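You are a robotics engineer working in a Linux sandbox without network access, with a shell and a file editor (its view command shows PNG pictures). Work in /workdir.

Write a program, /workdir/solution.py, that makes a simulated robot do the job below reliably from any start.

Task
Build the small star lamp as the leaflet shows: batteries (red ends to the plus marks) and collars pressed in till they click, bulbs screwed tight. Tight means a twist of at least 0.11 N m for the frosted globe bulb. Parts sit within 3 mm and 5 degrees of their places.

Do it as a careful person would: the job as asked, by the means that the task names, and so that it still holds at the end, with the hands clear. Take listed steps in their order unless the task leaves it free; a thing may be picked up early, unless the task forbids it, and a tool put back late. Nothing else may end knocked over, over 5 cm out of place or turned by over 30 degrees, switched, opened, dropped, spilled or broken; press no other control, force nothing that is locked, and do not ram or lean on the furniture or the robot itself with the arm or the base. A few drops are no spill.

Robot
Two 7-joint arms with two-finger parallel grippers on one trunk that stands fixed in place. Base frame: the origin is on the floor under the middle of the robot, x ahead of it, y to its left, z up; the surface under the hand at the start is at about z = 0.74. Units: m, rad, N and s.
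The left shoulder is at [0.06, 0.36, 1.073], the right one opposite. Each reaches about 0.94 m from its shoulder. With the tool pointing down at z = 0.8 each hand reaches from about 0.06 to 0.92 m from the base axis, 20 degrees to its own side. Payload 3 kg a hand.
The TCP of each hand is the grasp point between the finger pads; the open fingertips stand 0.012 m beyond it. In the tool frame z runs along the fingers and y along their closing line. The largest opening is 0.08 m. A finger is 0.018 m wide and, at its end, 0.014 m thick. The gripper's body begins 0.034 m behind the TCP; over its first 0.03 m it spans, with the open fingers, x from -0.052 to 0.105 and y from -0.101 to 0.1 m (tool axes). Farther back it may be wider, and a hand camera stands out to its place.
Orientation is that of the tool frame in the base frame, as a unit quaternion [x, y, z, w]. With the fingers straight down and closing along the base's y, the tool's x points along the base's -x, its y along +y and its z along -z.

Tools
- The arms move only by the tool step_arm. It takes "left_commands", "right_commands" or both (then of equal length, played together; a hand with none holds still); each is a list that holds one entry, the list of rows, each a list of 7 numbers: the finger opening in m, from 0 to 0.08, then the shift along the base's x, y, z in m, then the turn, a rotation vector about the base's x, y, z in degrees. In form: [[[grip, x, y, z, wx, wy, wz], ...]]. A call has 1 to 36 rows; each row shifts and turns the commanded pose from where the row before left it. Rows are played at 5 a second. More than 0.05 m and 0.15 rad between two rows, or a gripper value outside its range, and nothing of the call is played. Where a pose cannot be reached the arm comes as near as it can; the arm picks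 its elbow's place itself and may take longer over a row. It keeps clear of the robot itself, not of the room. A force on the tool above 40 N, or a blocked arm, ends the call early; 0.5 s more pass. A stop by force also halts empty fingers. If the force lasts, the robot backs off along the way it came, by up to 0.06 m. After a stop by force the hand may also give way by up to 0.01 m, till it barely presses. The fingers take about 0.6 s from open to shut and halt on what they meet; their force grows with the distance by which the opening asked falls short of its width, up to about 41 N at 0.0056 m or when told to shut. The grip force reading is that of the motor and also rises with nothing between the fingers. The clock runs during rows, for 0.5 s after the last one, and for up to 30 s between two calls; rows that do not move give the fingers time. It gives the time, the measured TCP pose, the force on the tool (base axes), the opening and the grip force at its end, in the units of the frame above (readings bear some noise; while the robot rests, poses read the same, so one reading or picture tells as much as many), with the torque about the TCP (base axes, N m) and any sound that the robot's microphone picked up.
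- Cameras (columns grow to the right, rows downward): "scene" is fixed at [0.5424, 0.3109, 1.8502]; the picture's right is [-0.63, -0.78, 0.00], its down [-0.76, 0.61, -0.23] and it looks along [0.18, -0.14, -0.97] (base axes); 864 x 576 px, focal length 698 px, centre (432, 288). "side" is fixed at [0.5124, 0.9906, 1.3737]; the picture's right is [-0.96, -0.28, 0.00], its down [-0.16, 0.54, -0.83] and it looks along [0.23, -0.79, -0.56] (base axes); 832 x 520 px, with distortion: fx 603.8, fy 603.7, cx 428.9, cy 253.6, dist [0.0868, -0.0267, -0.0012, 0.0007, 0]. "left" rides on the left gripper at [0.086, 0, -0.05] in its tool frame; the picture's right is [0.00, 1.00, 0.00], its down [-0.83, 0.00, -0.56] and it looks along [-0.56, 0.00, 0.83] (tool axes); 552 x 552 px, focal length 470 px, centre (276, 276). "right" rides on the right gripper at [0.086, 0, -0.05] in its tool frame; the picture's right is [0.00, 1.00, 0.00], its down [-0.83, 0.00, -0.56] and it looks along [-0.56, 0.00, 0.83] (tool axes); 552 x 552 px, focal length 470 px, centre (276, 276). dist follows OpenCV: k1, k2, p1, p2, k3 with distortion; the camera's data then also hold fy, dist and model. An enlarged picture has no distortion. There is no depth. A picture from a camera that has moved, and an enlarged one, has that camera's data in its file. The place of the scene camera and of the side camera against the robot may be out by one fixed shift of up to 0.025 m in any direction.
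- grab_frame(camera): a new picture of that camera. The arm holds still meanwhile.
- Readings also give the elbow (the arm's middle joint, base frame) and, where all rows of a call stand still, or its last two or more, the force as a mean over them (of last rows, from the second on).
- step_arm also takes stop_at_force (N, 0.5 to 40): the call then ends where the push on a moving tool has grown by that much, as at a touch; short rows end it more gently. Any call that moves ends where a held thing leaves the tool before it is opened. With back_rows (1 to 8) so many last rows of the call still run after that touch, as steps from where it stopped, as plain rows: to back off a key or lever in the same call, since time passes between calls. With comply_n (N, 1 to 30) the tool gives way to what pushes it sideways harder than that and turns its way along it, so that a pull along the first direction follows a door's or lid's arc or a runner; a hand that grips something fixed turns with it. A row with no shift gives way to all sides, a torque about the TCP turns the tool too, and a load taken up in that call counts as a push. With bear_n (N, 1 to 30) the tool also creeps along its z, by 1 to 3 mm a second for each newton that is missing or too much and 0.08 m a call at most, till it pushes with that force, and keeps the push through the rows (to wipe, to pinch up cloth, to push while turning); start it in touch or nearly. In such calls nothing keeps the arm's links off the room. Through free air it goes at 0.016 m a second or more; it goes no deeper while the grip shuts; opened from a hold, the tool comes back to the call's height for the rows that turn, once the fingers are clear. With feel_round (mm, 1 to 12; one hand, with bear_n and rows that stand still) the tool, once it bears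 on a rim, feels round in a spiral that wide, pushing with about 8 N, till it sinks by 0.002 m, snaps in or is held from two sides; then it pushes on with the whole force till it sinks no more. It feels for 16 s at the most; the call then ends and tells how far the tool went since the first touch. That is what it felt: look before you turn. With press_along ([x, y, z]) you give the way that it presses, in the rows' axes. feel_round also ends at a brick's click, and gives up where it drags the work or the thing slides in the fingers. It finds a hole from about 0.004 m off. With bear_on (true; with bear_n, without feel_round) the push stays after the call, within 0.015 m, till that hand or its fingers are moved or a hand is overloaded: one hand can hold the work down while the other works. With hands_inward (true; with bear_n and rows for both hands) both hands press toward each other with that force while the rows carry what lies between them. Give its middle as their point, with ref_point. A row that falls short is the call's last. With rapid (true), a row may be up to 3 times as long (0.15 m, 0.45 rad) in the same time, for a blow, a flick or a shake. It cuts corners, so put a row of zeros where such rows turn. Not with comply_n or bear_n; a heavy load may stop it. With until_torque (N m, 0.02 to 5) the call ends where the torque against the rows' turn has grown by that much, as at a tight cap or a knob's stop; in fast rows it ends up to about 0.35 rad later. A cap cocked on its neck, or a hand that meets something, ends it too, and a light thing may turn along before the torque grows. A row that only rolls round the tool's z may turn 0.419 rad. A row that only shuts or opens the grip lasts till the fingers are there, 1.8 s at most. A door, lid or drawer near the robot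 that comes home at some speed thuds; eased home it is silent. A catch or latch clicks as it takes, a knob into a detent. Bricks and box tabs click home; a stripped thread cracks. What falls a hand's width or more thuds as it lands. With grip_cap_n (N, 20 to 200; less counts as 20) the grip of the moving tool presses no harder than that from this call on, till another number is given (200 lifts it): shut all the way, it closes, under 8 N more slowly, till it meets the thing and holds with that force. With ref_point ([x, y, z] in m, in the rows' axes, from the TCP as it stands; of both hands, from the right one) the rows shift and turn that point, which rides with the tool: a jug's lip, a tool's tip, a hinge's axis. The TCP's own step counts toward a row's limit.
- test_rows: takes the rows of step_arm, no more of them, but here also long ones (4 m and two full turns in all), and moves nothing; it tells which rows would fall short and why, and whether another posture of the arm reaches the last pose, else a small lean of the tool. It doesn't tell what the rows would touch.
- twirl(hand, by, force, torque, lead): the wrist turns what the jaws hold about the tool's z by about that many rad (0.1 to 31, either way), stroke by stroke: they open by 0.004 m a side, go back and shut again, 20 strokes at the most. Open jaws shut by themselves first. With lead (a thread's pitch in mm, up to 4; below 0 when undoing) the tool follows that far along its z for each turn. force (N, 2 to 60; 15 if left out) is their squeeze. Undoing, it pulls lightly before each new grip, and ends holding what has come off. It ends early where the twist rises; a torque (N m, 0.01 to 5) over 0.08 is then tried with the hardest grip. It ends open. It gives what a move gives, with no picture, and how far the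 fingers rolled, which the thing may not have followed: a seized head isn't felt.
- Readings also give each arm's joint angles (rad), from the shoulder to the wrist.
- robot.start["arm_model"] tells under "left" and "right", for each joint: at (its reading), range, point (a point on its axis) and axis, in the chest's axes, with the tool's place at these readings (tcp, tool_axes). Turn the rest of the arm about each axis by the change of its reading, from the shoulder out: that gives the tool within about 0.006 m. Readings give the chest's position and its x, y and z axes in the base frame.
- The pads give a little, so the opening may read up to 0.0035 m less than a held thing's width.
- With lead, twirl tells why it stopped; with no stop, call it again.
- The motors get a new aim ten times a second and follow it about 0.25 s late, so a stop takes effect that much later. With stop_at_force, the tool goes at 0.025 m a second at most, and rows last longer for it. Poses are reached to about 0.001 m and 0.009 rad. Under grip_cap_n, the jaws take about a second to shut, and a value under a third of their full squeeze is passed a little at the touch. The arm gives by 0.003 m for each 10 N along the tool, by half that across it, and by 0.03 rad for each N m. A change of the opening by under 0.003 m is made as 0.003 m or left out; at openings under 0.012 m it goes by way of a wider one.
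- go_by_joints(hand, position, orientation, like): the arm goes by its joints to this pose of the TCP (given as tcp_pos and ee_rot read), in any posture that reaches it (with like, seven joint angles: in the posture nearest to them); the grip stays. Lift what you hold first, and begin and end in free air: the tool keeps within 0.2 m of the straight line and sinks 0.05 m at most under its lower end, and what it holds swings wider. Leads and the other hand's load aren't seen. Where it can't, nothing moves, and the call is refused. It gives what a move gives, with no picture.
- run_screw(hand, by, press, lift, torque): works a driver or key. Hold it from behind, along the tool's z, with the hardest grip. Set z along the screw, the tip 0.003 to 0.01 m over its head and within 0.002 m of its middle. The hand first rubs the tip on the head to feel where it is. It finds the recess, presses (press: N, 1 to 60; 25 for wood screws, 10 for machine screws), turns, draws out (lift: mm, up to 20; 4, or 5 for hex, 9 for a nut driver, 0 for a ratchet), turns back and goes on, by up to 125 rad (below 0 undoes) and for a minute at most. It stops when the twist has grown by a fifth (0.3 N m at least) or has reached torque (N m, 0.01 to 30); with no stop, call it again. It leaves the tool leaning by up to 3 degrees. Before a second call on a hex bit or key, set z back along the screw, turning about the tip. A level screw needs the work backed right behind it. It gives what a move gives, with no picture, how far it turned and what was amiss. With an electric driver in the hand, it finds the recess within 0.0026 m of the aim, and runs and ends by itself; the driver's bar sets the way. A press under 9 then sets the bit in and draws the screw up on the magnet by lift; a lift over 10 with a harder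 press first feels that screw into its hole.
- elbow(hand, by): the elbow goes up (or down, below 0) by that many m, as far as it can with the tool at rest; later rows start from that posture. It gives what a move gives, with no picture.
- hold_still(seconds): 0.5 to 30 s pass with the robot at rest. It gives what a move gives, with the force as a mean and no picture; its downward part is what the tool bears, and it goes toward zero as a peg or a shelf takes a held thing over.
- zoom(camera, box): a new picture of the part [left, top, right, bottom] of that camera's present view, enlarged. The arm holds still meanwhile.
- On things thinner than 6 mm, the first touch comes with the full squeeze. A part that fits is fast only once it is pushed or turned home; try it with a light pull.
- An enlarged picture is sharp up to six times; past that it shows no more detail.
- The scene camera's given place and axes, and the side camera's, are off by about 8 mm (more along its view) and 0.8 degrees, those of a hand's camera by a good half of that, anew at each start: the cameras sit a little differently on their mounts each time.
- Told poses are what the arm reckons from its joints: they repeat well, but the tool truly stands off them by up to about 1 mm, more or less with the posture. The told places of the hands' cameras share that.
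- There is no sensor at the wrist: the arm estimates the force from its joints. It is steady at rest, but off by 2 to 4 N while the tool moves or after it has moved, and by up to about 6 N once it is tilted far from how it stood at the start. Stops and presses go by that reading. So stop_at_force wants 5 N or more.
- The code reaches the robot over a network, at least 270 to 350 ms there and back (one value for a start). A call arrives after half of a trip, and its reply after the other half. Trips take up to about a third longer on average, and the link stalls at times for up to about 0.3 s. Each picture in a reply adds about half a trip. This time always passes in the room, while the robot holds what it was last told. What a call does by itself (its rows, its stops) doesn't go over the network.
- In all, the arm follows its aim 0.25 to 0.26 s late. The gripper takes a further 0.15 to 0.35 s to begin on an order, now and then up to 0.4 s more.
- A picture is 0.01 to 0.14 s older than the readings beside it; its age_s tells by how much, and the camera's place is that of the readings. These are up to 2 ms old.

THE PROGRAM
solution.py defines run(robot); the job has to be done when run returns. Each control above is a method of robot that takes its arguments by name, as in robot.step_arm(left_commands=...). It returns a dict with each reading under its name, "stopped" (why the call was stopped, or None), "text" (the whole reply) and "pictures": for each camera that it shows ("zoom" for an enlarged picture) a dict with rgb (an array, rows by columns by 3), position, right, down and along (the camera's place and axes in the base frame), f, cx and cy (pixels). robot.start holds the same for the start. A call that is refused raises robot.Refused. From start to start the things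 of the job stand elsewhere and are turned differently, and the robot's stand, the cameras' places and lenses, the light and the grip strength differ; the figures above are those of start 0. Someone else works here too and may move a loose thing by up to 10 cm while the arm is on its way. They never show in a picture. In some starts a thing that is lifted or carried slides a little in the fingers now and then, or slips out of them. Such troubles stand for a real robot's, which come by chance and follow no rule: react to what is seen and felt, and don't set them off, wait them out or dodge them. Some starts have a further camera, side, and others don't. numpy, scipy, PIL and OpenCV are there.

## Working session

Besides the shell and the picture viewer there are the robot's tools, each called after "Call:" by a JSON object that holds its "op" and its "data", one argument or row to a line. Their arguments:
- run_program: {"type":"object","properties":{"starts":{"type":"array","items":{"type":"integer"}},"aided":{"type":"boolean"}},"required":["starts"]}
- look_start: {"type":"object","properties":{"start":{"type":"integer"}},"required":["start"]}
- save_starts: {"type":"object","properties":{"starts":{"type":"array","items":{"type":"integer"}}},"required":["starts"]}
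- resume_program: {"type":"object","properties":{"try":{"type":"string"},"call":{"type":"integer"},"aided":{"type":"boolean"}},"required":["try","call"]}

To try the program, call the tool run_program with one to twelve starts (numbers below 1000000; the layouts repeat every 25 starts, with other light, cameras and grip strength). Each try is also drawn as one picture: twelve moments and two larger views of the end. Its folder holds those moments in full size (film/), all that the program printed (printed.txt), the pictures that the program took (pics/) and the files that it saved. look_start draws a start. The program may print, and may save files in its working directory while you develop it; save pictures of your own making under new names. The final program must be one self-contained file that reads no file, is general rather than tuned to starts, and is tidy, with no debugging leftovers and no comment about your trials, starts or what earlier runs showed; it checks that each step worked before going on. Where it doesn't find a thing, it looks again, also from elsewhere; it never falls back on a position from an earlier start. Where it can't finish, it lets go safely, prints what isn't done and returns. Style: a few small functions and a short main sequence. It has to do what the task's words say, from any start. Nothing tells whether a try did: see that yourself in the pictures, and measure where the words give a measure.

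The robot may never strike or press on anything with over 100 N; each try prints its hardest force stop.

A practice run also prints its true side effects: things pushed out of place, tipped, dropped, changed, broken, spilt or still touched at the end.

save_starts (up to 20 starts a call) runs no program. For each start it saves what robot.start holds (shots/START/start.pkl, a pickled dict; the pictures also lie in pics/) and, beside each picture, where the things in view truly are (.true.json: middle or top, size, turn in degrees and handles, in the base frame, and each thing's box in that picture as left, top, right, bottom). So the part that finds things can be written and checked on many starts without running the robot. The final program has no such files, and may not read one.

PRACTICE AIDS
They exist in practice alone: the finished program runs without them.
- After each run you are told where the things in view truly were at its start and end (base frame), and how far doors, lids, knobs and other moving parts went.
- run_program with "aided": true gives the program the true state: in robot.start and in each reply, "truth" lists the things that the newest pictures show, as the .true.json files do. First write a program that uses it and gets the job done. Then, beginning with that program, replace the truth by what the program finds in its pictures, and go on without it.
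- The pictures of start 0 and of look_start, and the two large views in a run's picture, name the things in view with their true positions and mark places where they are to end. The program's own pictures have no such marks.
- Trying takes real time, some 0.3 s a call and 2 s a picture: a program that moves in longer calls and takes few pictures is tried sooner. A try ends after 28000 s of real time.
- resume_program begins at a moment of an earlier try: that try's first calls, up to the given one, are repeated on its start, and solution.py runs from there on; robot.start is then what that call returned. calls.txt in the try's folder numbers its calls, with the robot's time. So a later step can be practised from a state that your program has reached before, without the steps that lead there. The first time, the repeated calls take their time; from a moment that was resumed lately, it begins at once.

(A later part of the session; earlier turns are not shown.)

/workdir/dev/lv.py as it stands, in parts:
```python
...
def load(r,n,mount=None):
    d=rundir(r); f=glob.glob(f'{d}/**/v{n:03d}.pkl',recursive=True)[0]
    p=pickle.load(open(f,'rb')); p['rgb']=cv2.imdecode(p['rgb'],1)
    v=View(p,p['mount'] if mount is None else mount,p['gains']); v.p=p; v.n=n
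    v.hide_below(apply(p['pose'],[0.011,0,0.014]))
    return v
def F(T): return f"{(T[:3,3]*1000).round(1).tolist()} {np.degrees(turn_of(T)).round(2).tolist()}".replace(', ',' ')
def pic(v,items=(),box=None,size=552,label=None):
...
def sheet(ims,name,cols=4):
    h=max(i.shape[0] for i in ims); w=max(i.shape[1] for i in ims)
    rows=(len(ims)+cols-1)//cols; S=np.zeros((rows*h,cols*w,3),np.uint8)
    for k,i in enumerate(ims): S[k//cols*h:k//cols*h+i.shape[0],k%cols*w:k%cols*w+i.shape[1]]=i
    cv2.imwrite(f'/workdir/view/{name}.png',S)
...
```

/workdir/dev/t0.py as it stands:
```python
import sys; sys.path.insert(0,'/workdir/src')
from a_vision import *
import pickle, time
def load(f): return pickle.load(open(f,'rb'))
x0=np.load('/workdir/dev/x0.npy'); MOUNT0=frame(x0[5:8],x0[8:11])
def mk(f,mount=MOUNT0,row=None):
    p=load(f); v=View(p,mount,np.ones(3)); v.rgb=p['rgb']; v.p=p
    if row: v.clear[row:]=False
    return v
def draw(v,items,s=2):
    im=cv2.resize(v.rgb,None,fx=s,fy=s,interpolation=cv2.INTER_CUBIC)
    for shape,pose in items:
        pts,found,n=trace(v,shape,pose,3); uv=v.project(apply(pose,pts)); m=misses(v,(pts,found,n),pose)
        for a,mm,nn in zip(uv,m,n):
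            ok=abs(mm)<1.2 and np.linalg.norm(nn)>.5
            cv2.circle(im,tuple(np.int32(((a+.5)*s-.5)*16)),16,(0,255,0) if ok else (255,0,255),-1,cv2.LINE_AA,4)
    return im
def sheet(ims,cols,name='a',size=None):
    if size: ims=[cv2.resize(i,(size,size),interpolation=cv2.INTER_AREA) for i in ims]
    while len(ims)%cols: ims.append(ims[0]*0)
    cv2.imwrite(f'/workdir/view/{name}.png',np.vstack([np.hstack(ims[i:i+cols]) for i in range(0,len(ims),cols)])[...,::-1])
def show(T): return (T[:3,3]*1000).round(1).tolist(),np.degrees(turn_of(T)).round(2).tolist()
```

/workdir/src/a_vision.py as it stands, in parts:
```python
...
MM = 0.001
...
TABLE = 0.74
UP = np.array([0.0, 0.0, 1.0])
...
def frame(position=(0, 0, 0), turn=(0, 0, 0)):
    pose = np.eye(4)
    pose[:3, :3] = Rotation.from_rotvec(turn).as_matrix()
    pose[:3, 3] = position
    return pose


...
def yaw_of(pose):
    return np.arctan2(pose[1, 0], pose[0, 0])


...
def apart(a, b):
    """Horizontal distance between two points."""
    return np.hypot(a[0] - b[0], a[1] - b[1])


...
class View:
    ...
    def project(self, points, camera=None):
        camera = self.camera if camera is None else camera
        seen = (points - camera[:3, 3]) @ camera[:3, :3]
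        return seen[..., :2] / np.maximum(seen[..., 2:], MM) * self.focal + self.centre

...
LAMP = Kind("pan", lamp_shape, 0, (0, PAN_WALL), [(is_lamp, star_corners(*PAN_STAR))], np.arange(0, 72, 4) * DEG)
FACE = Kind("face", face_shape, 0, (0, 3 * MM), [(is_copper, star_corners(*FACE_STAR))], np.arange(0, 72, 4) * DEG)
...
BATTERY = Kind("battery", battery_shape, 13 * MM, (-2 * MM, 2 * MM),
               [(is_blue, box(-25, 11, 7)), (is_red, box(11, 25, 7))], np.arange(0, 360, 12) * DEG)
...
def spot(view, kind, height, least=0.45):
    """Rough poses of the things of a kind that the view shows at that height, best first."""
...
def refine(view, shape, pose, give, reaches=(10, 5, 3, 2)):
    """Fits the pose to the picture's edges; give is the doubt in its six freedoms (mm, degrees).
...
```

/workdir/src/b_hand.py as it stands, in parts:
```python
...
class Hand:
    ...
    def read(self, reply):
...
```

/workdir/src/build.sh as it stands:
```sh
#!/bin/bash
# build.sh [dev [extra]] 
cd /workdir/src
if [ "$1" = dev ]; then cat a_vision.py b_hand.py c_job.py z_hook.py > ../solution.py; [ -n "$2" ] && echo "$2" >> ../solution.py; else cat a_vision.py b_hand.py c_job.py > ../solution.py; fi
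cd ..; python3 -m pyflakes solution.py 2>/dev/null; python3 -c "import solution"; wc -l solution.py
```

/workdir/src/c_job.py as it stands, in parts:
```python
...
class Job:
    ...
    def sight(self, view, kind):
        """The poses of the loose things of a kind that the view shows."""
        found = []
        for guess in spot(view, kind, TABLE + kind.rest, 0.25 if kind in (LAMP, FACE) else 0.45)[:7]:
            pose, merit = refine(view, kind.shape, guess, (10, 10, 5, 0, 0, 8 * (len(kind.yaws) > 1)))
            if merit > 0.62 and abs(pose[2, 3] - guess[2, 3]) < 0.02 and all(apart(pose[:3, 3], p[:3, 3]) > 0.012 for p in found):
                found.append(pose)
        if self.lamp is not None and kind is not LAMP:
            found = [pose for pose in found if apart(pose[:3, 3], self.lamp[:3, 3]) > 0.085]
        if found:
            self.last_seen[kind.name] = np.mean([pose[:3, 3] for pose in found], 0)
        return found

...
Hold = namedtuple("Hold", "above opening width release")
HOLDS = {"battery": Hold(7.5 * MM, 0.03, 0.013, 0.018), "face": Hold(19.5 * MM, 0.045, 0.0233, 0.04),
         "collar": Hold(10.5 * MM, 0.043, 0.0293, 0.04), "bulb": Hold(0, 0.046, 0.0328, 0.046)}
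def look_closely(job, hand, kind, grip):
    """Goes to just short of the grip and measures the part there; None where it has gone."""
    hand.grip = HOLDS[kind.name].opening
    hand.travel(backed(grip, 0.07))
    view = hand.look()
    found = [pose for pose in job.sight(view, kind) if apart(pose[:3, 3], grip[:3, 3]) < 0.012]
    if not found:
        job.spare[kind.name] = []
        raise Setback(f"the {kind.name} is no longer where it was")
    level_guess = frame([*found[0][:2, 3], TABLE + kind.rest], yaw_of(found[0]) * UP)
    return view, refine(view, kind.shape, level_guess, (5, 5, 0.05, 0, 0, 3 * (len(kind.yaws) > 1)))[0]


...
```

View /workdir/view/v.png

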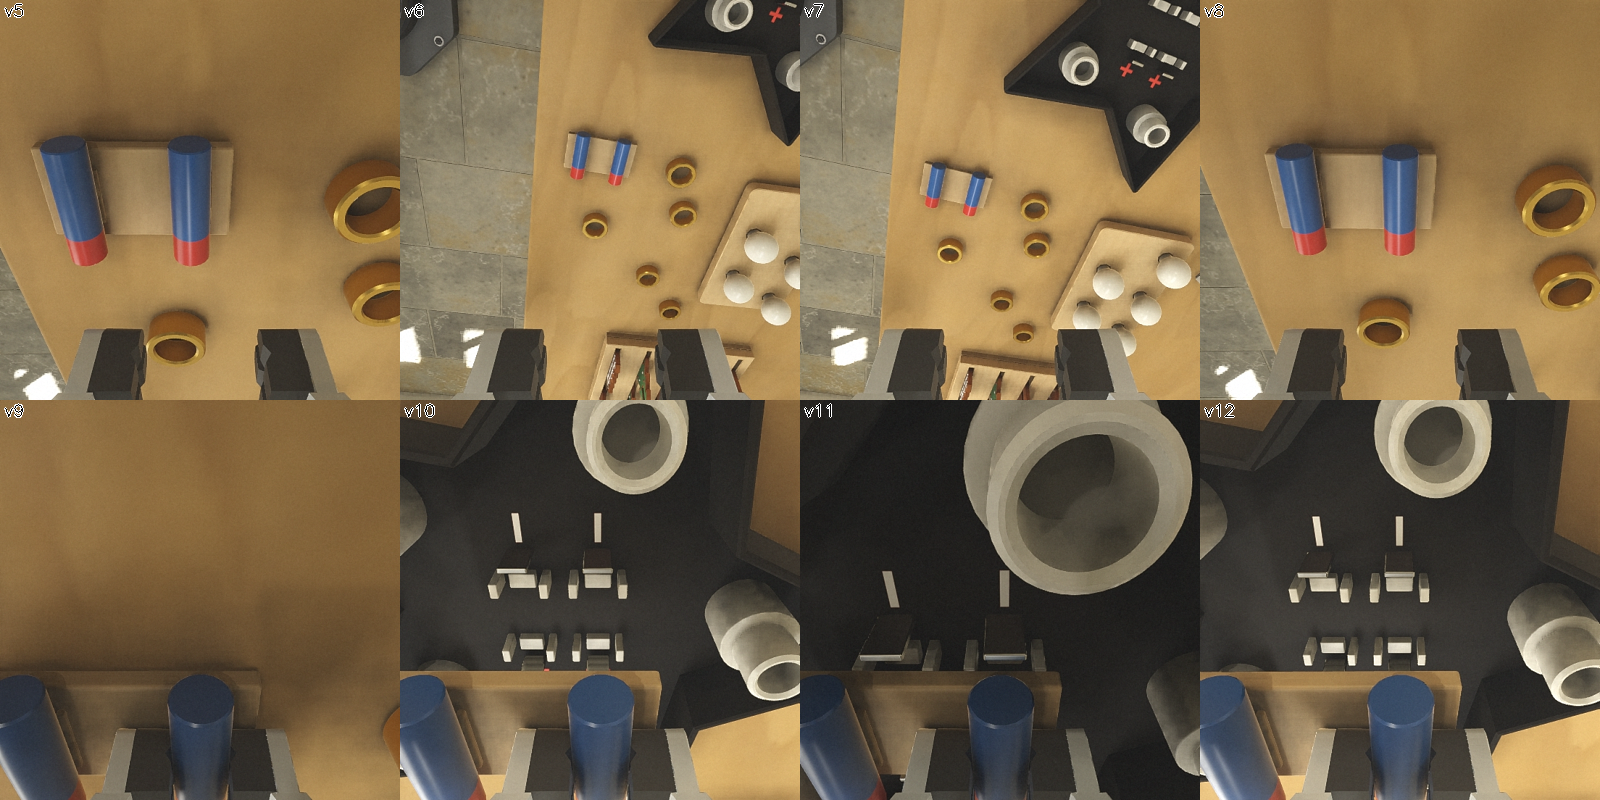

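```bash
cd /workdir; ls dev runs; grep -n "0.76\|0.753" dev/e*.py | head -20; grep -h "rest" shots/0/pics/*left*.true.json shots/0/pics/*right*.true.json | head -5; python3 - <<'E'
import json,glob
for f in glob.glob('/workdir/shots/*/pics/*.true.json'):
    d=json.load(open(f))
    L=d if isinstance(d,list) else d.get('things',d)
    for t in L:
        if 'rest' in t['name']: print(f,t)
E
```

```text
dev:
cs.py
e1.py
e2.py
e3.py
e4.py
e5.py
e6.py
e7.py
fit0.py
fv.py
geo.py
lib0.py
lv.py
m1.py
m2.py
mont.py
ov0.py
t0.py
t1.py
t2.py
t3.py
t4.py
t5.py
x0.npy
z.py

runs:
003_start0
004_start0
005_start0
006_start0
007_start0
008_start0
009_start0
010_start0
011_start0
012_start0
013_start0
dev/e1.py:3:    c=np.array([0.774,0.147,0.76])
dev/e1.py:25:    R.go([0.76,-0.137,0.87],tool(0,20)); R.pic('bulb0'); R.pic('bulb0z',[176,176,376,376])
dev/e2.py:8:    c=np.array([0.7613,0.1483]); a=-0.0988+np.radians(144)
dev/e3.py:6:        exact(L,[b[0],b[1],0.7605],tool(yaw),step=0.02)
/workdir/shots/23/pics/000_side.true.json {'name': 'battery rest', 'centre': [0.615, -0.046, 0.744], 'size': [0.04, 0.072, 0.008], 'yaw': -102.0, 'tilt': 0, 'foot_top_z': [0.74, 0.748], 'box': [512, 239, 562, 267]}
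/workdir/shots/23/pics/000_scene.true.json {'name': 'battery rest', 'centre': [0.615, -0.046, 0.744], 'size': [0.04, 0.072, 0.008], 'yaw': -102.0, 'tilt': 0, 'foot_top_z': [0.74, 0.748], 'box': [550, 288, 584, 338]}
/workdir/shots/23/pics/000_right.true.json {'name': 'battery rest', 'centre': [0.615, -0.046, 0.744], 'size': [0.04, 0.072, 0.008], 'yaw': -102.0, 'tilt': 0, 'foot_top_z': [0.74, 0.748], 'box': [448, 86, 552, 204]}
/workdir/shots/23/pics/000_left.true.json {'name': 'battery rest', 'centre': [0.615, -0.046, 0.744], 'size': [0.04, 0.072, 0.008], 'yaw': -102.0, 'tilt': 0, 'foot_top_z': [0.74, 0.748], 'box': [0, 121, 11, 200]}
/workdir/shots/9/pics/000_side.true.json {'name': 'battery rest', 'centre': [0.637, -0.055, 0.744], 'size': [0.04, 0.072, 0.008], 'yaw': -93.0, 'tilt': 0, 'foot_top_z': [0.74, 0.748], 'box': [359, 334, 413, 368]}
/workdir/shots/9/pics/000_scene.true.json {'name': 'battery rest', 'centre': [0.637, -0.055, 0.744], 'size': [0.04, 0.072, 0.008], 'yaw': -93.0, 'tilt': 0, 'foot_top_z': [0.74, 0.748], 'box': [466, 321, 499, 367]}
/workdir/shots/9/pics/000_right.true.json {'name': 'battery rest', 'centre': [0.637, -0.055, 0.744], 'size': [0.04, 0.072, 0.008], 'yaw': -93.0, 'tilt': 0, 'foot_top_z': [0.74, 0.748], 'box': [483, 228, 552, 306]}
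/workdir/shots/9/pics/000_left.true.json {'name': 'battery rest', 'centre': [0.637, -0.055, 0.744], 'size': [0.04, 0.072, 0.008], 'yaw': -93.0, 'tilt': 0, 'foot_top_z': [0.74, 0.748]}
/workdir/shots/2/pics/000_side.true.json {'name': 'battery rest', 'centre': [0.634, -0.072, 0.744], 'size': [0.04, 0.072, 0.008], 'yaw': -94.0, 'tilt': 0, 'foot_top_z': [0.74, 0.748], 'box': [477, 203, 513, 218]}
/workdir/shots/2/pics/000_scene.true.json {'name': 'battery rest', 'centre': [0.634, -0.072, 0.744], 'size': [0.04, 0.072, 0.008], 'yaw': -94.0, 'tilt': 0, 'foot_top_z': [0.74, 0.748], 'box': [566, 325, 606, 380]}
/workdir/shots/2/pics/000_right.true.json {'name': 'battery rest', 'centre': [0.634, -0.072, 0.744], 'size': [0.04, 0.072, 0.008], 'yaw': -94.0, 'tilt': 0, 'foot_top_z': [0.74, 0.748], 'box': [473, 99, 552, 208]}
/workdir/shots/2/pics/000_left.true.json {'name': 'battery rest', 'centre': [0.634, -0.072, 0.744], 'size': [0.04, 0.072, 0.008], 'yaw': -94.0, 'tilt': 0, 'foot_top_z': [0.74, 0.748]}
/workdir/shots/6/pics/000_side.true.json {'name': 'battery rest', 'centre': [0.612, -0.059, 0.744], 'size': [0.04, 0.072, 0.008], 'yaw': -72.0, 'tilt': 0, 'foot_top_z': [0.74, 0.748], 'box': [308, 298, 362, 327]}
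/workdir/shots/6/pics/000_scene.true.json {'name': 'battery rest', 'centre': [0.612, -0.059, 0.744], 'size': [0.04, 0.072, 0.008], 'yaw': -72.0, 'tilt': 0, 'foot_top_z': [0.74, 0.748], 'box': [501, 320, 539, 372]}
/workdir/shots/6/pics/000_right.true.json {'name': 'battery rest', 'centre': [0.612, -0.059, 0.744], 'size': [0.04, 0.072, 0.008], 'yaw': -72.0, 'tilt': 0, 'foot_top_z': [0.74, 0.748], 'box': [459, 193, 515, 264]}
/workdir/shots/6/pics/000_left.true.json {'name': 'battery rest', 'centre': [0.612, -0.059, 0.744], 'size': [0.04, 0.072, 0.008], 'yaw': -72.0, 'tilt': 0, 'foot_top_z': [0.74, 0.748]}
/workdir/shots/24/pics/000_side.true.json {'name': 'battery rest', 'centre': [0.608, -0.048, 0.744], 'size': [0.04, 0.072, 0.008], 'yaw': -84.0, 'tilt': 0, 'foot_top_z': [0.74, 0.748], 'box': [386, 303, 422, 326]}
/workdir/shots/24/pics/000_scene.true.json {'name': 'battery rest', 'centre': [0.608, -0.048, 0.744], 'size': [0.04, 0.072, 0.008], 'yaw': -84.0, 'tilt': 0, 'foot_top_z': [0.74, 0.748], 'box': [414, 363, 455, 412]}
/workdir/shots/24/pics/000_right.true.json {'name': 'battery rest', 'centre': [0.608, -0.048, 0.744], 'size': [0.04, 0.072, 0.008], 'yaw': -84.0, 'tilt': 0, 'foot_top_z': [0.74, 0.748], 'box': [422, 209, 474, 282]}
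/workdir/shots/24/pics/000_left.true.json {'name': 'battery rest', 'centre': [0.608, -0.048, 0.744], 'size': [0.04, 0.072, 0.008], 'yaw': -84.0, 'tilt': 0, 'foot_top_z': [0.74, 0.748]}
/workdir/shots/7/pics/000_side.true.json {'name': 'battery rest', 'centre': [0.61, -0.057, 0.744], 'size': [0.04, 0.072, 0.008], 'yaw': -76.0, 'tilt': 0, 'foot_top_z': [0.74, 0.748], 'box': [517, 221, 552, 240]}
/workdir/shots/7/pics/000_scene.true.json {'name': 'battery rest', 'centre': [0.61, -0.057, 0.744], 'size': [0.04, 0.072, 0.008], 'yaw': -76.0, 'tilt': 0, 'foot_top_z': [0.74, 0.748], 'box': [470, 220, 507, 242]}
/workdir/shots/7/pics/000_right.true.json {'name': 'battery rest', 'centre': [0.61, -0.057, 0.744], 'size': [0.04, 0.072, 0.008], 'yaw': -76.0, 'tilt': 0, 'foot_top_z': [0.74, 0.748], 'box': [464, 112, 518, 206]}
/workdir/shots/7/pics/000_left.true.json {'name': 'battery rest', 'centre': [0.61, -0.057, 0.744], 'size': [0.04, 0.072, 0.008], 'yaw': -76.0, 'tilt': 0, 'foot_top_z': [0.74, 0.748], 'box': [0, 187, 43, 266]}
/workdir/shots/22/pics/000_side.true.json {'name': 'battery rest', 'centre': [0.628, -0.063, 0.744], 'size': [0.04, 0.072, 0.008], 'yaw': -71.0, 'tilt': 0, 'foot_top_z': [0.74, 0.748], 'box': [587, 234, 631, 256]}
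/workdir/shots/22/pics/000_scene.true.json {'name': 'battery rest', 'centre': [0.628, -0.063, 0.744], 'size': [0.04, 0.072, 0.008], 'yaw': -71.0, 'tilt': 0, 'foot_top_z': [0.74, 0.748], 'box': [432, 375, 464, 420]}
/workdir/shots/22/pics/000_right.true.json {'name': 'battery rest', 'centre': [0.628, -0.063, 0.744], 'size': [0.04, 0.072, 0.008], 'yaw': -71.0, 'tilt': 0, 'foot_top_z': [0.74, 0.748], 'box': [430, 246, 486, 309]}
/workdir/shots/22/pics/000_left.true.json {'name': 'battery rest', 'centre': [0.628, -0.063, 0.744], 'size': [0.04, 0.072, 0.008], 'yaw': -71.0, 'tilt': 0, 'foot_top_z': [0.74, 0.748], 'box': [0, 274, 24, 313]}
/workdir/shots/20/pics/000_side.true.json {'name': 'battery rest', 'centre': [0.609, -0.054, 0.744], 'size': [0.04, 0.072, 0.008], 'yaw': -107.0, 'tilt': 0, 'foot_top_z': [0.74, 0.748], 'box': [323, 350, 378, 383]}
/workdir/shots/20/pics/000_scene.true.json {'name': 'battery rest', 'centre': [0.609, -0.054, 0.744], 'size': [0.04, 0.072, 0.008], 'yaw': -107.0, 'tilt': 0, 'foot_top_z': [0.74, 0.748], 'box': [454, 206, 495, 240]}
/workdir/shots/20/pics/000_right.true.json {'name': 'battery rest', 'centre': [0.609, -0.054, 0.744], 'size': [0.04, 0.072, 0.008], 'yaw': -107.0, 'tilt': 0, 'foot_top_z': [0.74, 0.748], 'box': [468, 236, 552, 314]}
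/workdir/shots/20/pics/000_left.true.json {'name': 'battery rest', 'centre': [0.609, -0.054, 0.744], 'size': [0.04, 0.072, 0.008], 'yaw': -107.0, 'tilt': 0, 'foot_top_z': [0.74, 0.748], 'box': [18, 131, 73, 224]}
/workdir/shots/15/pics/000_side.true.json {'name': 'battery rest', 'centre': [0.608, -0.06, 0.744], 'size': [0.04, 0.072, 0.008], 'yaw': -87.0, 'tilt': 0, 'foot_top_z': [0.74, 0.748], 'box': [311, 314, 366, 354]}
/workdir/shots/15/pics/000_scene.true.json {'name': 'battery rest', 'centre': [0.608, -0.06, 0.744], 'size': [0.04, 0.072, 0.008], 'yaw': -87.0, 'tilt': 0, 'foot_top_z': [0.74, 0.748], 'box': [312, 325, 358, 367]}
/workdir/shots/15/pics/000_right.true.json {'name': 'battery rest', 'centre': [0.608, -0.06, 0.744], 'size': [0.04, 0.072, 0.008], 'yaw': -87.0, 'tilt': 0, 'foot_top_z': [0.74, 0.748], 'box': [452, 161, 526, 252]}
/workdir/shots/15/pics/000_left.true.json {'name': 'battery rest', 'centre': [0.608, -0.06, 0.744], 'size': [0.04, 0.072, 0.008], 'yaw': -87.0, 'tilt': 0, 'foot_top_z': [0.74, 0.748]}
/workdir/shots/12/pics/000_side.true.json {'name': 'battery rest', 'centre': [0.623, -0.059, 0.744], 'size': [0.04, 0.072, 0.008], 'yaw': -97.0, 'tilt': 0, 'foot_top_z': [0.74, 0.748], 'box': [293, 243, 337, 288]}
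/workdir/shots/12/pics/000_scene.true.json {'name': 'battery rest', 'centre': [0.623, -0.059, 0.744], 'size': [0.04, 0.072, 0.008], 'yaw': -97.0, 'tilt': 0, 'foot_top_z': [0.74, 0.748], 'box': [433, 355, 479, 404]}
/workdir/shots/12/pics/000_right.true.json {'name': 'battery rest', 'centre': [0.623, -0.059, 0.744], 'size': [0.04, 0.072, 0.008], 'yaw': -97.0, 'tilt': 0, 'foot_top_z': [0.74, 0.748], 'box': [486, 206, 552, 287]}
/workdir/shots/12/pics/000_left.true.json {'name': 'battery rest', 'centre': [0.623, -0.059, 0.744], 'size': [0.04, 0.072, 0.008], 'yaw': -97.0, 'tilt': 0, 'foot_top_z': [0.74, 0.748]}
/workdir/shots/4/pics/000_side.true.json {'name': 'battery rest', 'centre': [0.638, -0.065, 0.744], 'size': [0.04, 0.072, 0.008], 'yaw': -87.0, 'tilt': 0, 'foot_top_z': [0.74, 0.748], 'box': [523, 223, 560, 243]}
/workdir/shots/4/pics/000_scene.true.json {'name': 'battery rest', 'centre': [0.638, -0.065, 0.744], 'size': [0.04, 0.072, 0.008], 'yaw': -87.0, 'tilt': 0, 'foot_top_z': [0.74, 0.748], 'box': [503, 365, 538, 417]}
/workdir/shots/4/pics/000_right.true.json {'name': 'battery rest', 'centre': [0.638, -0.065, 0.744], 'size': [0.04, 0.072, 0.008], 'yaw': -87.0, 'tilt': 0, 'foot_top_z': [0.74, 0.748], 'box': [457, 217, 522, 291]}
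/workdir/shots/4/pics/000_left.true.json {'name': 'battery rest', 'centre': [0.638, -0.065, 0.744], 'size': [0.04, 0.072, 0.008], 'yaw': -87.0, 'tilt': 0, 'foot_top_z': [0.74, 0.748], 'box': [0, 272, 10, 297]}
/workdir/shots/1/pics/000_side.true.json {'name': 'battery rest', 'centre': [0.65, -0.063, 0.744], 'size': [0.04, 0.072, 0.008], 'yaw': -109.0, 'tilt': 0, 'foot_top_z': [0.74, 0.748], 'box': [494, 241, 530, 258]}
/workdir/shots/1/pics/000_scene.true.json {'name': 'battery rest', 'centre': [0.65, -0.063, 0.744], 'size': [0.04, 0.072, 0.008], 'yaw': -109.0, 'tilt': 0, 'foot_top_z': [0.74, 0.748], 'box': [430, 392, 482, 440]}
/workdir/shots/1/pics/000_right.true.json {'name': 'battery rest', 'centre': [0.65, -0.063, 0.744], 'size': [0.04, 0.072, 0.008], 'yaw': -109.0, 'tilt': 0, 'foot_top_z': [0.74, 0.748], 'box': [375, 204, 449, 280]}
/workdir/shots/1/pics/000_left.true.json {'name': 'battery rest', 'centre': [0.65, -0.063, 0.744], 'size': [0.04, 0.072, 0.008], 'yaw': -109.0, 'tilt': 0, 'foot_top_z': [0.74, 0.748]}
```

```bash
cd /workdir/dev; cat t3.py; cat > t5.py <<'E'
from lv import *
ims=[]
for n in (4,6,7,5):
    v=load(13,n)
    G=spot(v,BATTERY,TABLE+BATTERY.rest,0.3)
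    out=[]
    for g in G:
        p,q=refine(v,battery_shape,g,(10,10,0.3,0,0,8)); p2,q2=refine(v,battery_shape,g,(5,5,0.3,0,0,8),(5,3,2)); print(n,F(g),F(p),round(q,2),F(p2),round(q2,2)); out.append((battery_shape,p2))
    c=v.project(np.array([0.62,-0.04,0.753])).astype(int); h=80 if n!=5 else 150
    ims.append(pic(v,out,(c[0]-h,c[1]-h,c[0]+h,c[1]+h),400))
    print([F(g) for g in spot(v,BATTERY,TABLE+BATTERY.rest,0.45)])
sheet(ims,'v')
E
python3 t5.py
```

```text
from t0 import *
import json
KN={'pan':'pan','face':'face','collar':'collar','bulb':'globe','battery':'blue b'}
for s in range(25):
    d=load(f'../shots/{s}/start.pkl'); line=[]
    for k in('left','right'):
        p=d['pictures'][k]; v=View(p,np.eye(4),white_balance(p)); v.clear[385:]=False
        T=json.load(open(f'../shots/{s}/pics/000_{k}.true.json'))['things']
        for K in (LAMP,FACE,COLLAR,BULB,BATTERY):
            if (k=='left')!=(K in(LAMP,FACE)): continue
            tr=[t for t in T if KN[K.name] in t['name']]; o=[]
            for P in spot(v,K,TABLE+K.rest,0.25 if K in (LAMP,FACE) else 0.45):
                R,q=refine(v,K.shape,P,[10,10,5,0,0,8 if len(K.yaws)>1 else 0])
                e=min([apart(R[:3,3],t['centre']) for t in tr]+[0.999])
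                o.append(f'{e*1000:.0f}/{q*100:.0f}')
            line.append(K.name[:3]+f'[{sum("box" in t for t in tr)}] '+' '.join(o))
    print(s,' | '.join(line))
4 [597.5 -42.5 753.0] [-0.0 -0.0 -96.0] [598.4 -40.0 753.0] [-0.0 -0.0 -91.78] 1.0 [598.4 -40.0 753.0] [-0.0 -0.0 -91.79] 1.0
4 [640.0 -42.5 753.0] [-0.0 -0.0 -96.0] [640.0 -41.0 753.0] [-0.0 -0.0 -91.51] 1.0 [640.0 -41.0 753.0] [-0.0 -0.0 -91.51] 1.0
4 [600.0 -22.5 753.0] [0.0 0.0 84.0] [598.8 -25.5 753.0] [0.0 0.0 88.25] 0.79 [598.8 -25.6 753.0] [0.0 0.0 88.24] 0.79
4 [637.5 -80.0 753.0] [0.0 0.0 84.0] [638.9 -75.6 753.0] [0.0 0.0 88.03] 0.34 [638.6 -75.6 753.0] [0.0 0.0 86.86] 0.35
4 [642.5 -22.5 753.0] [0.0 0.0 84.0] [640.3 -26.8 753.0] [0.0 0.0 88.44] 0.82 [640.3 -26.8 753.0] [0.0 0.0 88.44] 0.82
4 [600.0 -77.5 753.0] [0.0 0.0 96.0] [597.8 -74.5 753.0] [0.0 0.0 90.14] 0.34 [598.1 -74.5 753.0] [0.0 0.0 91.11] 0.34
4 [657.5 -62.5 753.0] [0.0 0.0 180.0] [651.7 -69.1 753.0] [0.0 0.0 146.74] 0.28 [651.5 -69.5 753.0] [0.0 0.0 145.47] 0.29
4 [580.0 -65.0 753.0] [0.0 0.0 12.0] [583.9 -66.8 753.0] [0.0 0.0 25.91] 0.25 [582.7 -65.4 753.0] [0.0 0.0 19.4] 0.22
4 [622.5 -65.0 753.0] [0.0 0.0 12.0] [624.7 -67.0 753.0] [0.0 0.0 21.76] 0.29 [622.0 -64.0 753.0] [0.0 0.0 9.58] 0.31
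['[597.5 -42.5 753.0] [-0.0 -0.0 -96.0]', '[640.0 -42.5 753.0] [-0.0 -0.0 -96.0]']
6 [597.5 -42.5 753.0] [-0.0 -0.0 -96.0] [598.1 -39.9 753.0] [-0.0 -0.0 -91.57] 1.0 [598.1 -39.9 753.0] [-0.0 -0.0 -91.59] 1.0
6 [640.0 -42.5 753.0] [-0.0 -0.0 -96.0] [639.6 -41.0 753.0] [-0.0 -0.0 -91.38] 1.0 [639.6 -40.9 753.0] [-0.0 -0.0 -91.41] 1.0
6 [600.0 -22.5 753.0] [0.0 0.0 84.0] [598.5 -25.4 753.0] [0.0 0.0 88.32] 0.81 [598.6 -25.5 753.0] [0.0 0.0 88.3] 0.81
6 [595.0 -77.5 753.0] [0.0 0.0 84.0] [596.4 -74.3 753.0] [0.0 0.0 85.67] 0.35 [596.2 -74.4 753.0] [0.0 0.0 85.03] 0.35
6 [637.5 -22.5 753.0] [0.0 0.0 96.0] [640.0 -26.6 753.0] [0.0 0.0 88.61] 0.82 [640.0 -26.6 753.0] [0.0 0.0 88.6] 0.8
6 [615.0 -65.0 753.0] [0.0 0.0 168.0] [611.7 -66.2 753.0] [0.0 0.0 156.47] 0.28 [614.5 -61.4 753.0] [0.0 0.0 173.45] 0.28
6 [580.0 -57.5 753.0] [0.0 0.0 -12.0] [582.5 -65.1 753.0] [0.0 0.0 19.42] 0.26 [581.8 -64.2 753.0] [0.0 0.0 15.69] 0.29
6 [637.5 -80.0 753.0] [0.0 0.0 84.0] [638.0 -75.4 753.0] [0.0 0.0 86.06] 0.34 [638.4 -75.4 753.0] [0.0 0.0 87.32] 0.35
6 [657.5 -62.5 753.0] [0.0 0.0 180.0] [652.6 -67.7 753.0] [0.0 0.0 153.58] 0.26 [652.5 -67.7 753.0] [0.0 0.0 152.65] 0.31
['[597.5 -42.5 753.0] [-0.0 -0.0 -96.0]', '[640.0 -42.5 753.0] [-0.0 -0.0 -96.0]']
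7 [640.0 -45.0 753.0] [-0.0 -0.0 -96.0] [639.6 -41.9 753.0] [-0.0 -0.0 -91.55] 0.99 [639.6 -41.9 753.0] [-0.0 -0.0 -91.5] 0.99
7 [597.5 -45.0 753.0] [-0.0 -0.0 -96.0] [598.0 -40.7 753.0] [-0.0 -0.0 -91.63] 0.97 [598.0 -40.8 753.0] [-0.0 -0.0 -91.66] 0.99
7 [597.5 -25.0 753.0] [0.0 0.0 84.0] [598.4 -26.5 753.0] [0.0 0.0 88.35] 0.77 [598.4 -26.5 753.0] [0.0 0.0 88.36] 0.77
7 [640.0 -25.0 753.0] [0.0 0.0 84.0] [640.0 -27.6 753.0] [0.0 0.0 88.34] 0.78 [640.0 -27.6 753.0] [0.0 0.0 88.32] 0.78
7 [600.0 -80.0 753.0] [0.0 0.0 96.0] [597.2 -75.3 753.0] [0.0 0.0 89.04] 0.33 [597.6 -75.3 753.0] [0.0 0.0 90.43] 0.33
7 [637.5 -80.0 753.0] [0.0 0.0 84.0] [637.6 -76.3 753.0] [0.0 0.0 84.74] 0.34 [637.7 -76.4 753.0] [0.0 0.0 85.12] 0.35
7 [617.5 -55.0 753.0] [-0.0 -0.0 -156.0] [621.9 -55.9 753.0] [-0.0 -0.0 -158.61] 0.27 [616.2 -57.3 753.0] [-0.0 -0.0 -160.19] 0.22
7 [580.0 -67.5 753.0] [0.0 0.0 12.0] [586.5 -71.1 753.0] [0.0 0.0 41.06] 0.26 [584.5 -68.7 753.0] [0.0 0.0 29.95] 0.26
7 [657.5 -67.5 753.0] [0.0 0.0 168.0] [649.4 -72.4 753.0] [0.0 0.0 136.67] 0.28 [649.4 -72.8 753.0] [0.0 0.0 137.24] 0.29
['[640.0 -45.0 753.0] [-0.0 -0.0 -96.0]', '[597.5 -45.0 753.0] [-0.0 -0.0 -96.0]']
5 [640.0 -45.0 753.0] [-0.0 -0.0 -96.0] [639.7 -39.5 755.8] [-0.0 -0.0 -91.51] 1.0 [639.6 -40.2 755.1] [-0.0 -0.0 -91.56] 0.99
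5 [597.5 -45.0 753.0] [-0.0 -0.0 -96.0] [597.9 -40.0 754.1] [-0.0 -0.0 -91.58] 0.85 [597.6 -45.0 753.9] [-0.0 -0.0 -91.62] 0.59
5 [640.0 -25.0 753.0] [0.0 0.0 96.0] [640.1 -24.5 756.8] [0.0 0.0 88.55] 0.79 [640.1 -24.5 756.8] [0.0 0.0 88.55] 0.79
5 [597.5 -25.0 753.0] [0.0 0.0 84.0] [599.4 -23.8 756.4] [0.0 0.0 88.49] 0.74 [599.4 -23.8 756.4] [0.0 0.0 88.48] 0.69
5 [617.5 -57.5 753.0] [-0.0 -0.0 -168.0] [620.6 -49.2 758.3] [-0.0 -0.0 -162.92] 0.22 [618.1 -55.2 753.0] [-0.0 -0.0 -164.9] 0.15
5 [595.0 -80.0 753.0] [0.0 0.0 84.0] [596.0 -75.1 753.1] [0.0 0.0 87.09] 0.34 [596.1 -80.1 753.0] [0.0 0.0 87.57] 0.18
5 [637.5 -82.5 753.0] [0.0 0.0 84.0] [638.6 -76.1 753.1] [0.0 0.0 88.9] 0.42 [638.1 -82.5 753.0] [0.0 0.0 87.62] 0.16
5 [657.5 -65.0 753.0] [0.0 0.0 180.0] [652.8 -69.5 753.0] [0.0 0.0 151.84] 0.17 [657.4 -67.1 753.0] [-0.0 -0.0 -178.72] 0.17
5 [580.0 -60.0 753.0] [0.0 0.0 -12.0] [581.9 -64.0 753.0] [0.0 0.0 10.99] 0.19 [582.3 -57.5 753.0] [0.0 0.0 -15.11] 0.16
['[640.0 -45.0 753.0] [-0.0 -0.0 -96.0]', '[597.5 -45.0 753.0] [-0.0 -0.0 -96.0]']
```

```bash
cd /workdir; python3 - <<'E'
s=open('src/c_job.py').read()
s=s.replace('''        found = []
        for guess in spot(view, kind, TABLE + kind.rest, 0.25 if kind in (LAMP, FACE) else 0.45)[:7]:
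            pose, merit = refine(view, kind.shape, guess, (10, 10, 5, 0, 0, 8 * (len(kind.yaws) > 1)))
            if merit > 0.62 and abs(pose[2, 3] - guess[2, 3]) < 0.02 and all(apart(pose[:3, 3], p[:3, 3]) > 0.012 for p in found):''','''        found, large = [], kind in (LAMP, FACE)
        for guess in spot(view, kind, TABLE + kind.rest, 0.25 if large else 0.45)[:7]:
            pose, merit = refine(view, kind.shape, guess, (10, 10, 5 * large, 0, 0, 8 * (len(kind.yaws) > 1)))
            if merit > 0.62 and abs(pose[2, 3] - guess[2, 3]) < 0.02 and all(apart(pose[:3, 3], p[:3, 3]) > 0.02 for p in found):''')
s=s.replace('''    level_guess = frame([*found[0][:2, 3], TABLE + kind.rest], yaw_of(found[0]) * UP)
    return view, refine(view, kind.shape, level_guess, (5, 5, 0.05, 0, 0, 3 * (len(kind.yaws) > 1)))[0]''','''    return view, found[0]''')
s=s.replace('Hold(7.5 * MM, 0.03','Hold(9.5 * MM, 0.03')
open('src/c_job.py','w').write(s)
E
src/build.sh dev "_S['stop']='tighten_bulb'"
```

```text
962 solution.py
```

Call:
{"op": "run_program", "data": {
  "starts": [0],
  "aided": true
}}

```text
start 0: the program ran to its end; ended at 139 s after 96 calls; force stops 0; side effects: sl cell0 is still touched; picture: runs/014_start0/film.png
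truly, at the start (base frame, m): black star pan middle [0.774, 0.147, 0.762], turned -96.0 degrees; copper star face middle [0.763, 0.485, 0.753], turned -68.0 degrees; blue battery middle [0.598, -0.039, 0.753], turned -92.0 degrees; blue battery middle [0.639, -0.041, 0.753], turned -91.0 degrees; brass collar middle [0.708, -0.045, 0.747], turned -114.0 degrees; brass collar middle [0.727, -0.098, 0.747], turned -84.0 degrees; brass collar middle [0.711, -0.206, 0.747], turned -89.0 degrees; brass collar middle [0.628, -0.132, 0.747], turned -114.0 degrees; brass collar middle [0.76, -0.269, 0.747], turned -68.0 degrees; frosted globe bulb middle [0.876, -0.069, 0.773], turned -89.0 degrees; frosted globe bulb middle [0.877, -0.137, 0.773], turned -89.0 degrees; frosted globe bulb middle [0.878, -0.205, 0.773], turned -89.0 degrees; frosted globe bulb middle [0.812, -0.104, 0.773], turned -89.0 degrees; frosted globe bulb middle [0.813, -0.172, 0.773], turned -89.0 degrees; gingerbread fence middle [0.699, -0.397, 0.77], turned -90.0 degrees; flat-topped fir biscuit middle [0.749, -0.402, 0.785], turned -90.0 degrees
truly, at the end (base frame, m): black star pan middle [0.774, 0.147, 0.762], turned -96.0 degrees; copper star face middle [0.763, 0.485, 0.753], turned -68.0 degrees; blue battery middle [0.521, 0.47, 0.981], turned -36.0 degrees; blue battery middle [0.777, 0.151, 0.762], turned -98.0 degrees; brass collar middle [0.708, -0.045, 0.747], turned -114.0 degrees; brass collar middle [0.727, -0.098, 0.747], turned -84.0 degrees; brass collar middle [0.711, -0.206, 0.747], turned -89.0 degrees; brass collar middle [0.628, -0.132, 0.747], turned -114.0 degrees; brass collar middle [0.76, -0.269, 0.747], turned -68.0 degrees; frosted globe bulb middle [0.876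, -0.069, 0.773], turned -89.0 degrees; frosted globe bulb middle [0.877, -0.137, 0.773], turned -89.0 degrees; frosted globe bulb middle [0.878, -0.205, 0.773], turned -89.0 degrees; frosted globe bulb middle [0.812, -0.104, 0.773], turned -89.0 degrees; frosted globe bulb middle [0.813, -0.172, 0.773], turned -89.0 degrees; gingerbread fence middle [0.699, -0.397, 0.77], turned -90.0 degrees; flat-topped fir biscuit middle [0.749, -0.402, 0.785], turned -90.0 degrees
0.0 -0.0 -0.0] q 0.36 at [776.9 147.  771.3] truth [0.778, 0.151, 0.773] yaw -95.0 tilt 11
[  52.4 c38]      l {'stop_at_force': 10} [0.7776, 0.1473, 0.7742] f [0.3, 0.5, 0.5] tq 0.21 op 0.013 stopped in row 6 (left hand): the force on the tool changed   
[  55.2 c41]   v13 hold change [-0.0 1.3 0.3] [-0.0 -0.0 -0.0] q 0.40 at [777.3 147.4 811.7] truth [0.777, 0.152, 0.813] yaw -95.0 tilt 12
[  55.2 c41]   v13 lamp [761.7 148.9 740.3] [0.0 0.0 -5.7] q 0.94
[  57.0 c43]   v14 hold change [-0.0 -1.0 -0.0] [-0.0 -0.0 0.0] q 0.44 at [775.3 147.8 772.1] truth [0.776, 0.152, 0.774] yaw -95.0 tilt 12
[  60.5 c45]      l {'stop_at_force': 10} [0.7765, 0.1472, 0.7732] f [0.8, -0.1, 0.8] tq 0.02 op 0.0132 stopped in row 6 (left hand): the force on the tool changed   
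[  60.5 c45]   set down off [-0.1 0.2 7.4] [0.1 0.1 -0.3]
[  62.3 c46]      l {'stop_at_force': 14} [0.777, 0.1472, 0.7725] f [0.8, -0.3, 1.3] tq 0.1 op 0.0132 stopped in row 5 (left hand): the force on the tool changed   
[  64.2 c47]      l {'stop_at_force': 22} [0.7768, 0.1467, 0.7721] f [-0.3, -0.3, 4.0] tq 0.07 op 0.0132 stopped in row 5 (left hand): the force on the tool changed   
fit_battery: the battery did not click
[  69.9 c51]   v15 sight battery [[598.8, -39.5, 753.0]]
[  69.9 c51]   v15 close [598.8 -39.5 753.0] [-0.0 -0.0 -91.4] q 0.82 truth [0.598, -0.039, 0.753] yaw -91.0 tilt 9
[  74.9 c55]   v16 grasp held [-0.3 0.4 9.5] [0.2 -180.0 -0.4] op 0.013 err [0.3 -0.4 -0.0] [-0.2 -0.0 -0.1] truth [0.598, -0.039, 0.753] yaw -91.0 tilt 9
[  78.4 c57]   v17 hold change [-0.0 -0.2 0.9] [-0.0 -0.0 0.0] q 0.44 at [776.  146.8 812.6] truth [0.776, 0.147, 0.812] yaw -96.0 tilt 9
[  78.4 c57]   v17 lamp [761.7 148.7 740.6] [0.0 0.0 -5.6] q 0.92
fit_battery: the left hand can't reach [0.776 0.148 0.781]
[  86.1 c63]   v18 sight battery []
[  88.1 c65]   v19 sight battery []
[  91.0 c67]   v20 sight battery []
[  94.2 c69]   v21 sight battery []
[  97.5 c71]   v22 sight battery []
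[  99.9 c73]   v23 sight battery []
[ 103.2 c75]   v24 sight battery []
[ 105.9 c77]   v25 sight battery []
fit_battery: no battery is to be seen
[ 110.3 c79]   v26 sight battery []
[ 112.4 c81]   v27 sight battery []
[ 116.0 c83]   v28 sight battery []
[ 120.8 c86]   v29 sight battery []
[ 124.8 c88]   v30 sight battery []
[ 127.3 c90]   v31 sight battery []
[ 130.6 c92]   v32 sight battery []
[ 135.0 c95]   v33 sight battery []
fit_battery: no battery is to be seen
Not finished: fit_battery failed
[ 138.9 c96] end wall 406
```

```bash
cd /workdir; sed -n 13,32p runs/014_start0/printed.txt | cut -c1-230; cd dev; python3 lv.py 14 400 4 5 6 7 8 9 10 13 14
```

```text
[  13.2 c7] == fit_battery [0] wall 30
[  16.8 c9]   v4 sight battery [[640.2, -40.7, 753.0], [598.7, -39.7, 753.0]]
[  19.7 c11]   v5 sight battery [[639.6, -44.6, 753.0]]
[  19.7 c11]   v5 close [639.6 -44.6 753.0] [-0.0 -0.0 -91.3] q 0.59 truth [0.639, -0.041, 0.753] yaw -91.0 tilt 5
[  24.9 c15]   v6 grasp held [0.1 -0.9 10.2] [0.0 -179.5 -0.2] op 0.013 err [-0.0 0.9 -0.7] [-0.1 -0.5 -0.0] truth [0.64, -0.04, 0.753] yaw -92.0 tilt 6
[  28.0 c17]   v7 hold change [0.0 0.0 0.0] [0.0 -0.0 -0.0] q 0.32 at [776.  146.8 811.2] truth [0.777, 0.151, 0.812] yaw -96.0 tilt 7
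[  28.0 c17]   v7 lamp [761.3 148.3 740.0] [0.0 0.0 -5.6] q 0.93
[  31.8 c21]   v8 hold change [0.0 0.0 0.0] [0.0 -0.0 -0.0] q 0.28 at [776.2 146.7 772.5] truth [0.777, 0.151, 0.773] yaw -96.0 tilt 7
[  35.2 c23]      l {'stop_at_force': 10} [0.7772, 0.1462, 0.7763] f [0.5, -0.1, 1.0] tq 0.26 op 0.013 stopped in row 5 (left hand): the force on the tool changed   
[  38.9 c27]   v9 hold change [0.0 0.0 0.0] [0.0 -0.0 -0.0] q 0.33 at [775.5 147.3 811. ] truth [0.777, 0.151, 0.812] yaw -96.0 tilt 8
[  38.9 c27]   v9 lamp [761.6 148.9 740.6] [0.0 0.0 -5.7] q 0.89
[  40.7 c29]   v10 hold change [0.0 0.0 0.0] [0.0 -0.0 -0.0] q 0.26 at [775.7 147.5 772.4] truth [0.777, 0.152, 0.773] yaw -96.0 tilt 9
[  44.2 c31]      l {'stop_at_force': 10} [0.7774, 0.1463, 0.7746] f [-0.2, 0.4, 0.3] tq 0.11 op 0.013 stopped in row 6 (left hand): the force on the tool changed   
[  46.8 c34]   v11 hold change [0.0 0.0 0.0] [0.0 -0.0 -0.0] q 0.32 at [776.2 148.  811.8] truth [0.777, 0.152, 0.813] yaw -95.0 tilt 12
[  46.8 c34]   v11 lamp [761.9 148.7 740.6] [0.0 0.0 -5.6] q 0.90
[  48.5 c36]   v12 hold change [-0.0 0.2 -0.8] [0.0 -0.0 -0.0] q 0.36 at [776.9 147.  771.3] truth [0.778, 0.151, 0.773] yaw -95.0 tilt 11
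[  52.4 c38]      l {'stop_at_force': 10} [0.7776, 0.1473, 0.7742] f [0.3, 0.5, 0.5] tq 0.21 op 0.013 stopped in row 6 (left hand): the force on the tool changed   
[  55.2 c41]   v13 hold change [-0.0 1.3 0.3] [-0.0 -0.0 -0.0] q 0.40 at [777.3 147.4 811.7] truth [0.777, 0.152, 0.813] yaw -95.0 tilt 12
[  55.2 c41]   v13 lamp [761.7 148.9 740.3] [0.0 0.0 -5.7] q 0.94
[  57.0 c43]   v14 hold change [-0.0 -1.0 -0.0] [-0.0 -0.0 0.0] q 0.44 at [775.3 147.8 772.1] truth [0.776, 0.152, 0.774] yaw -95.0 tilt 12
```

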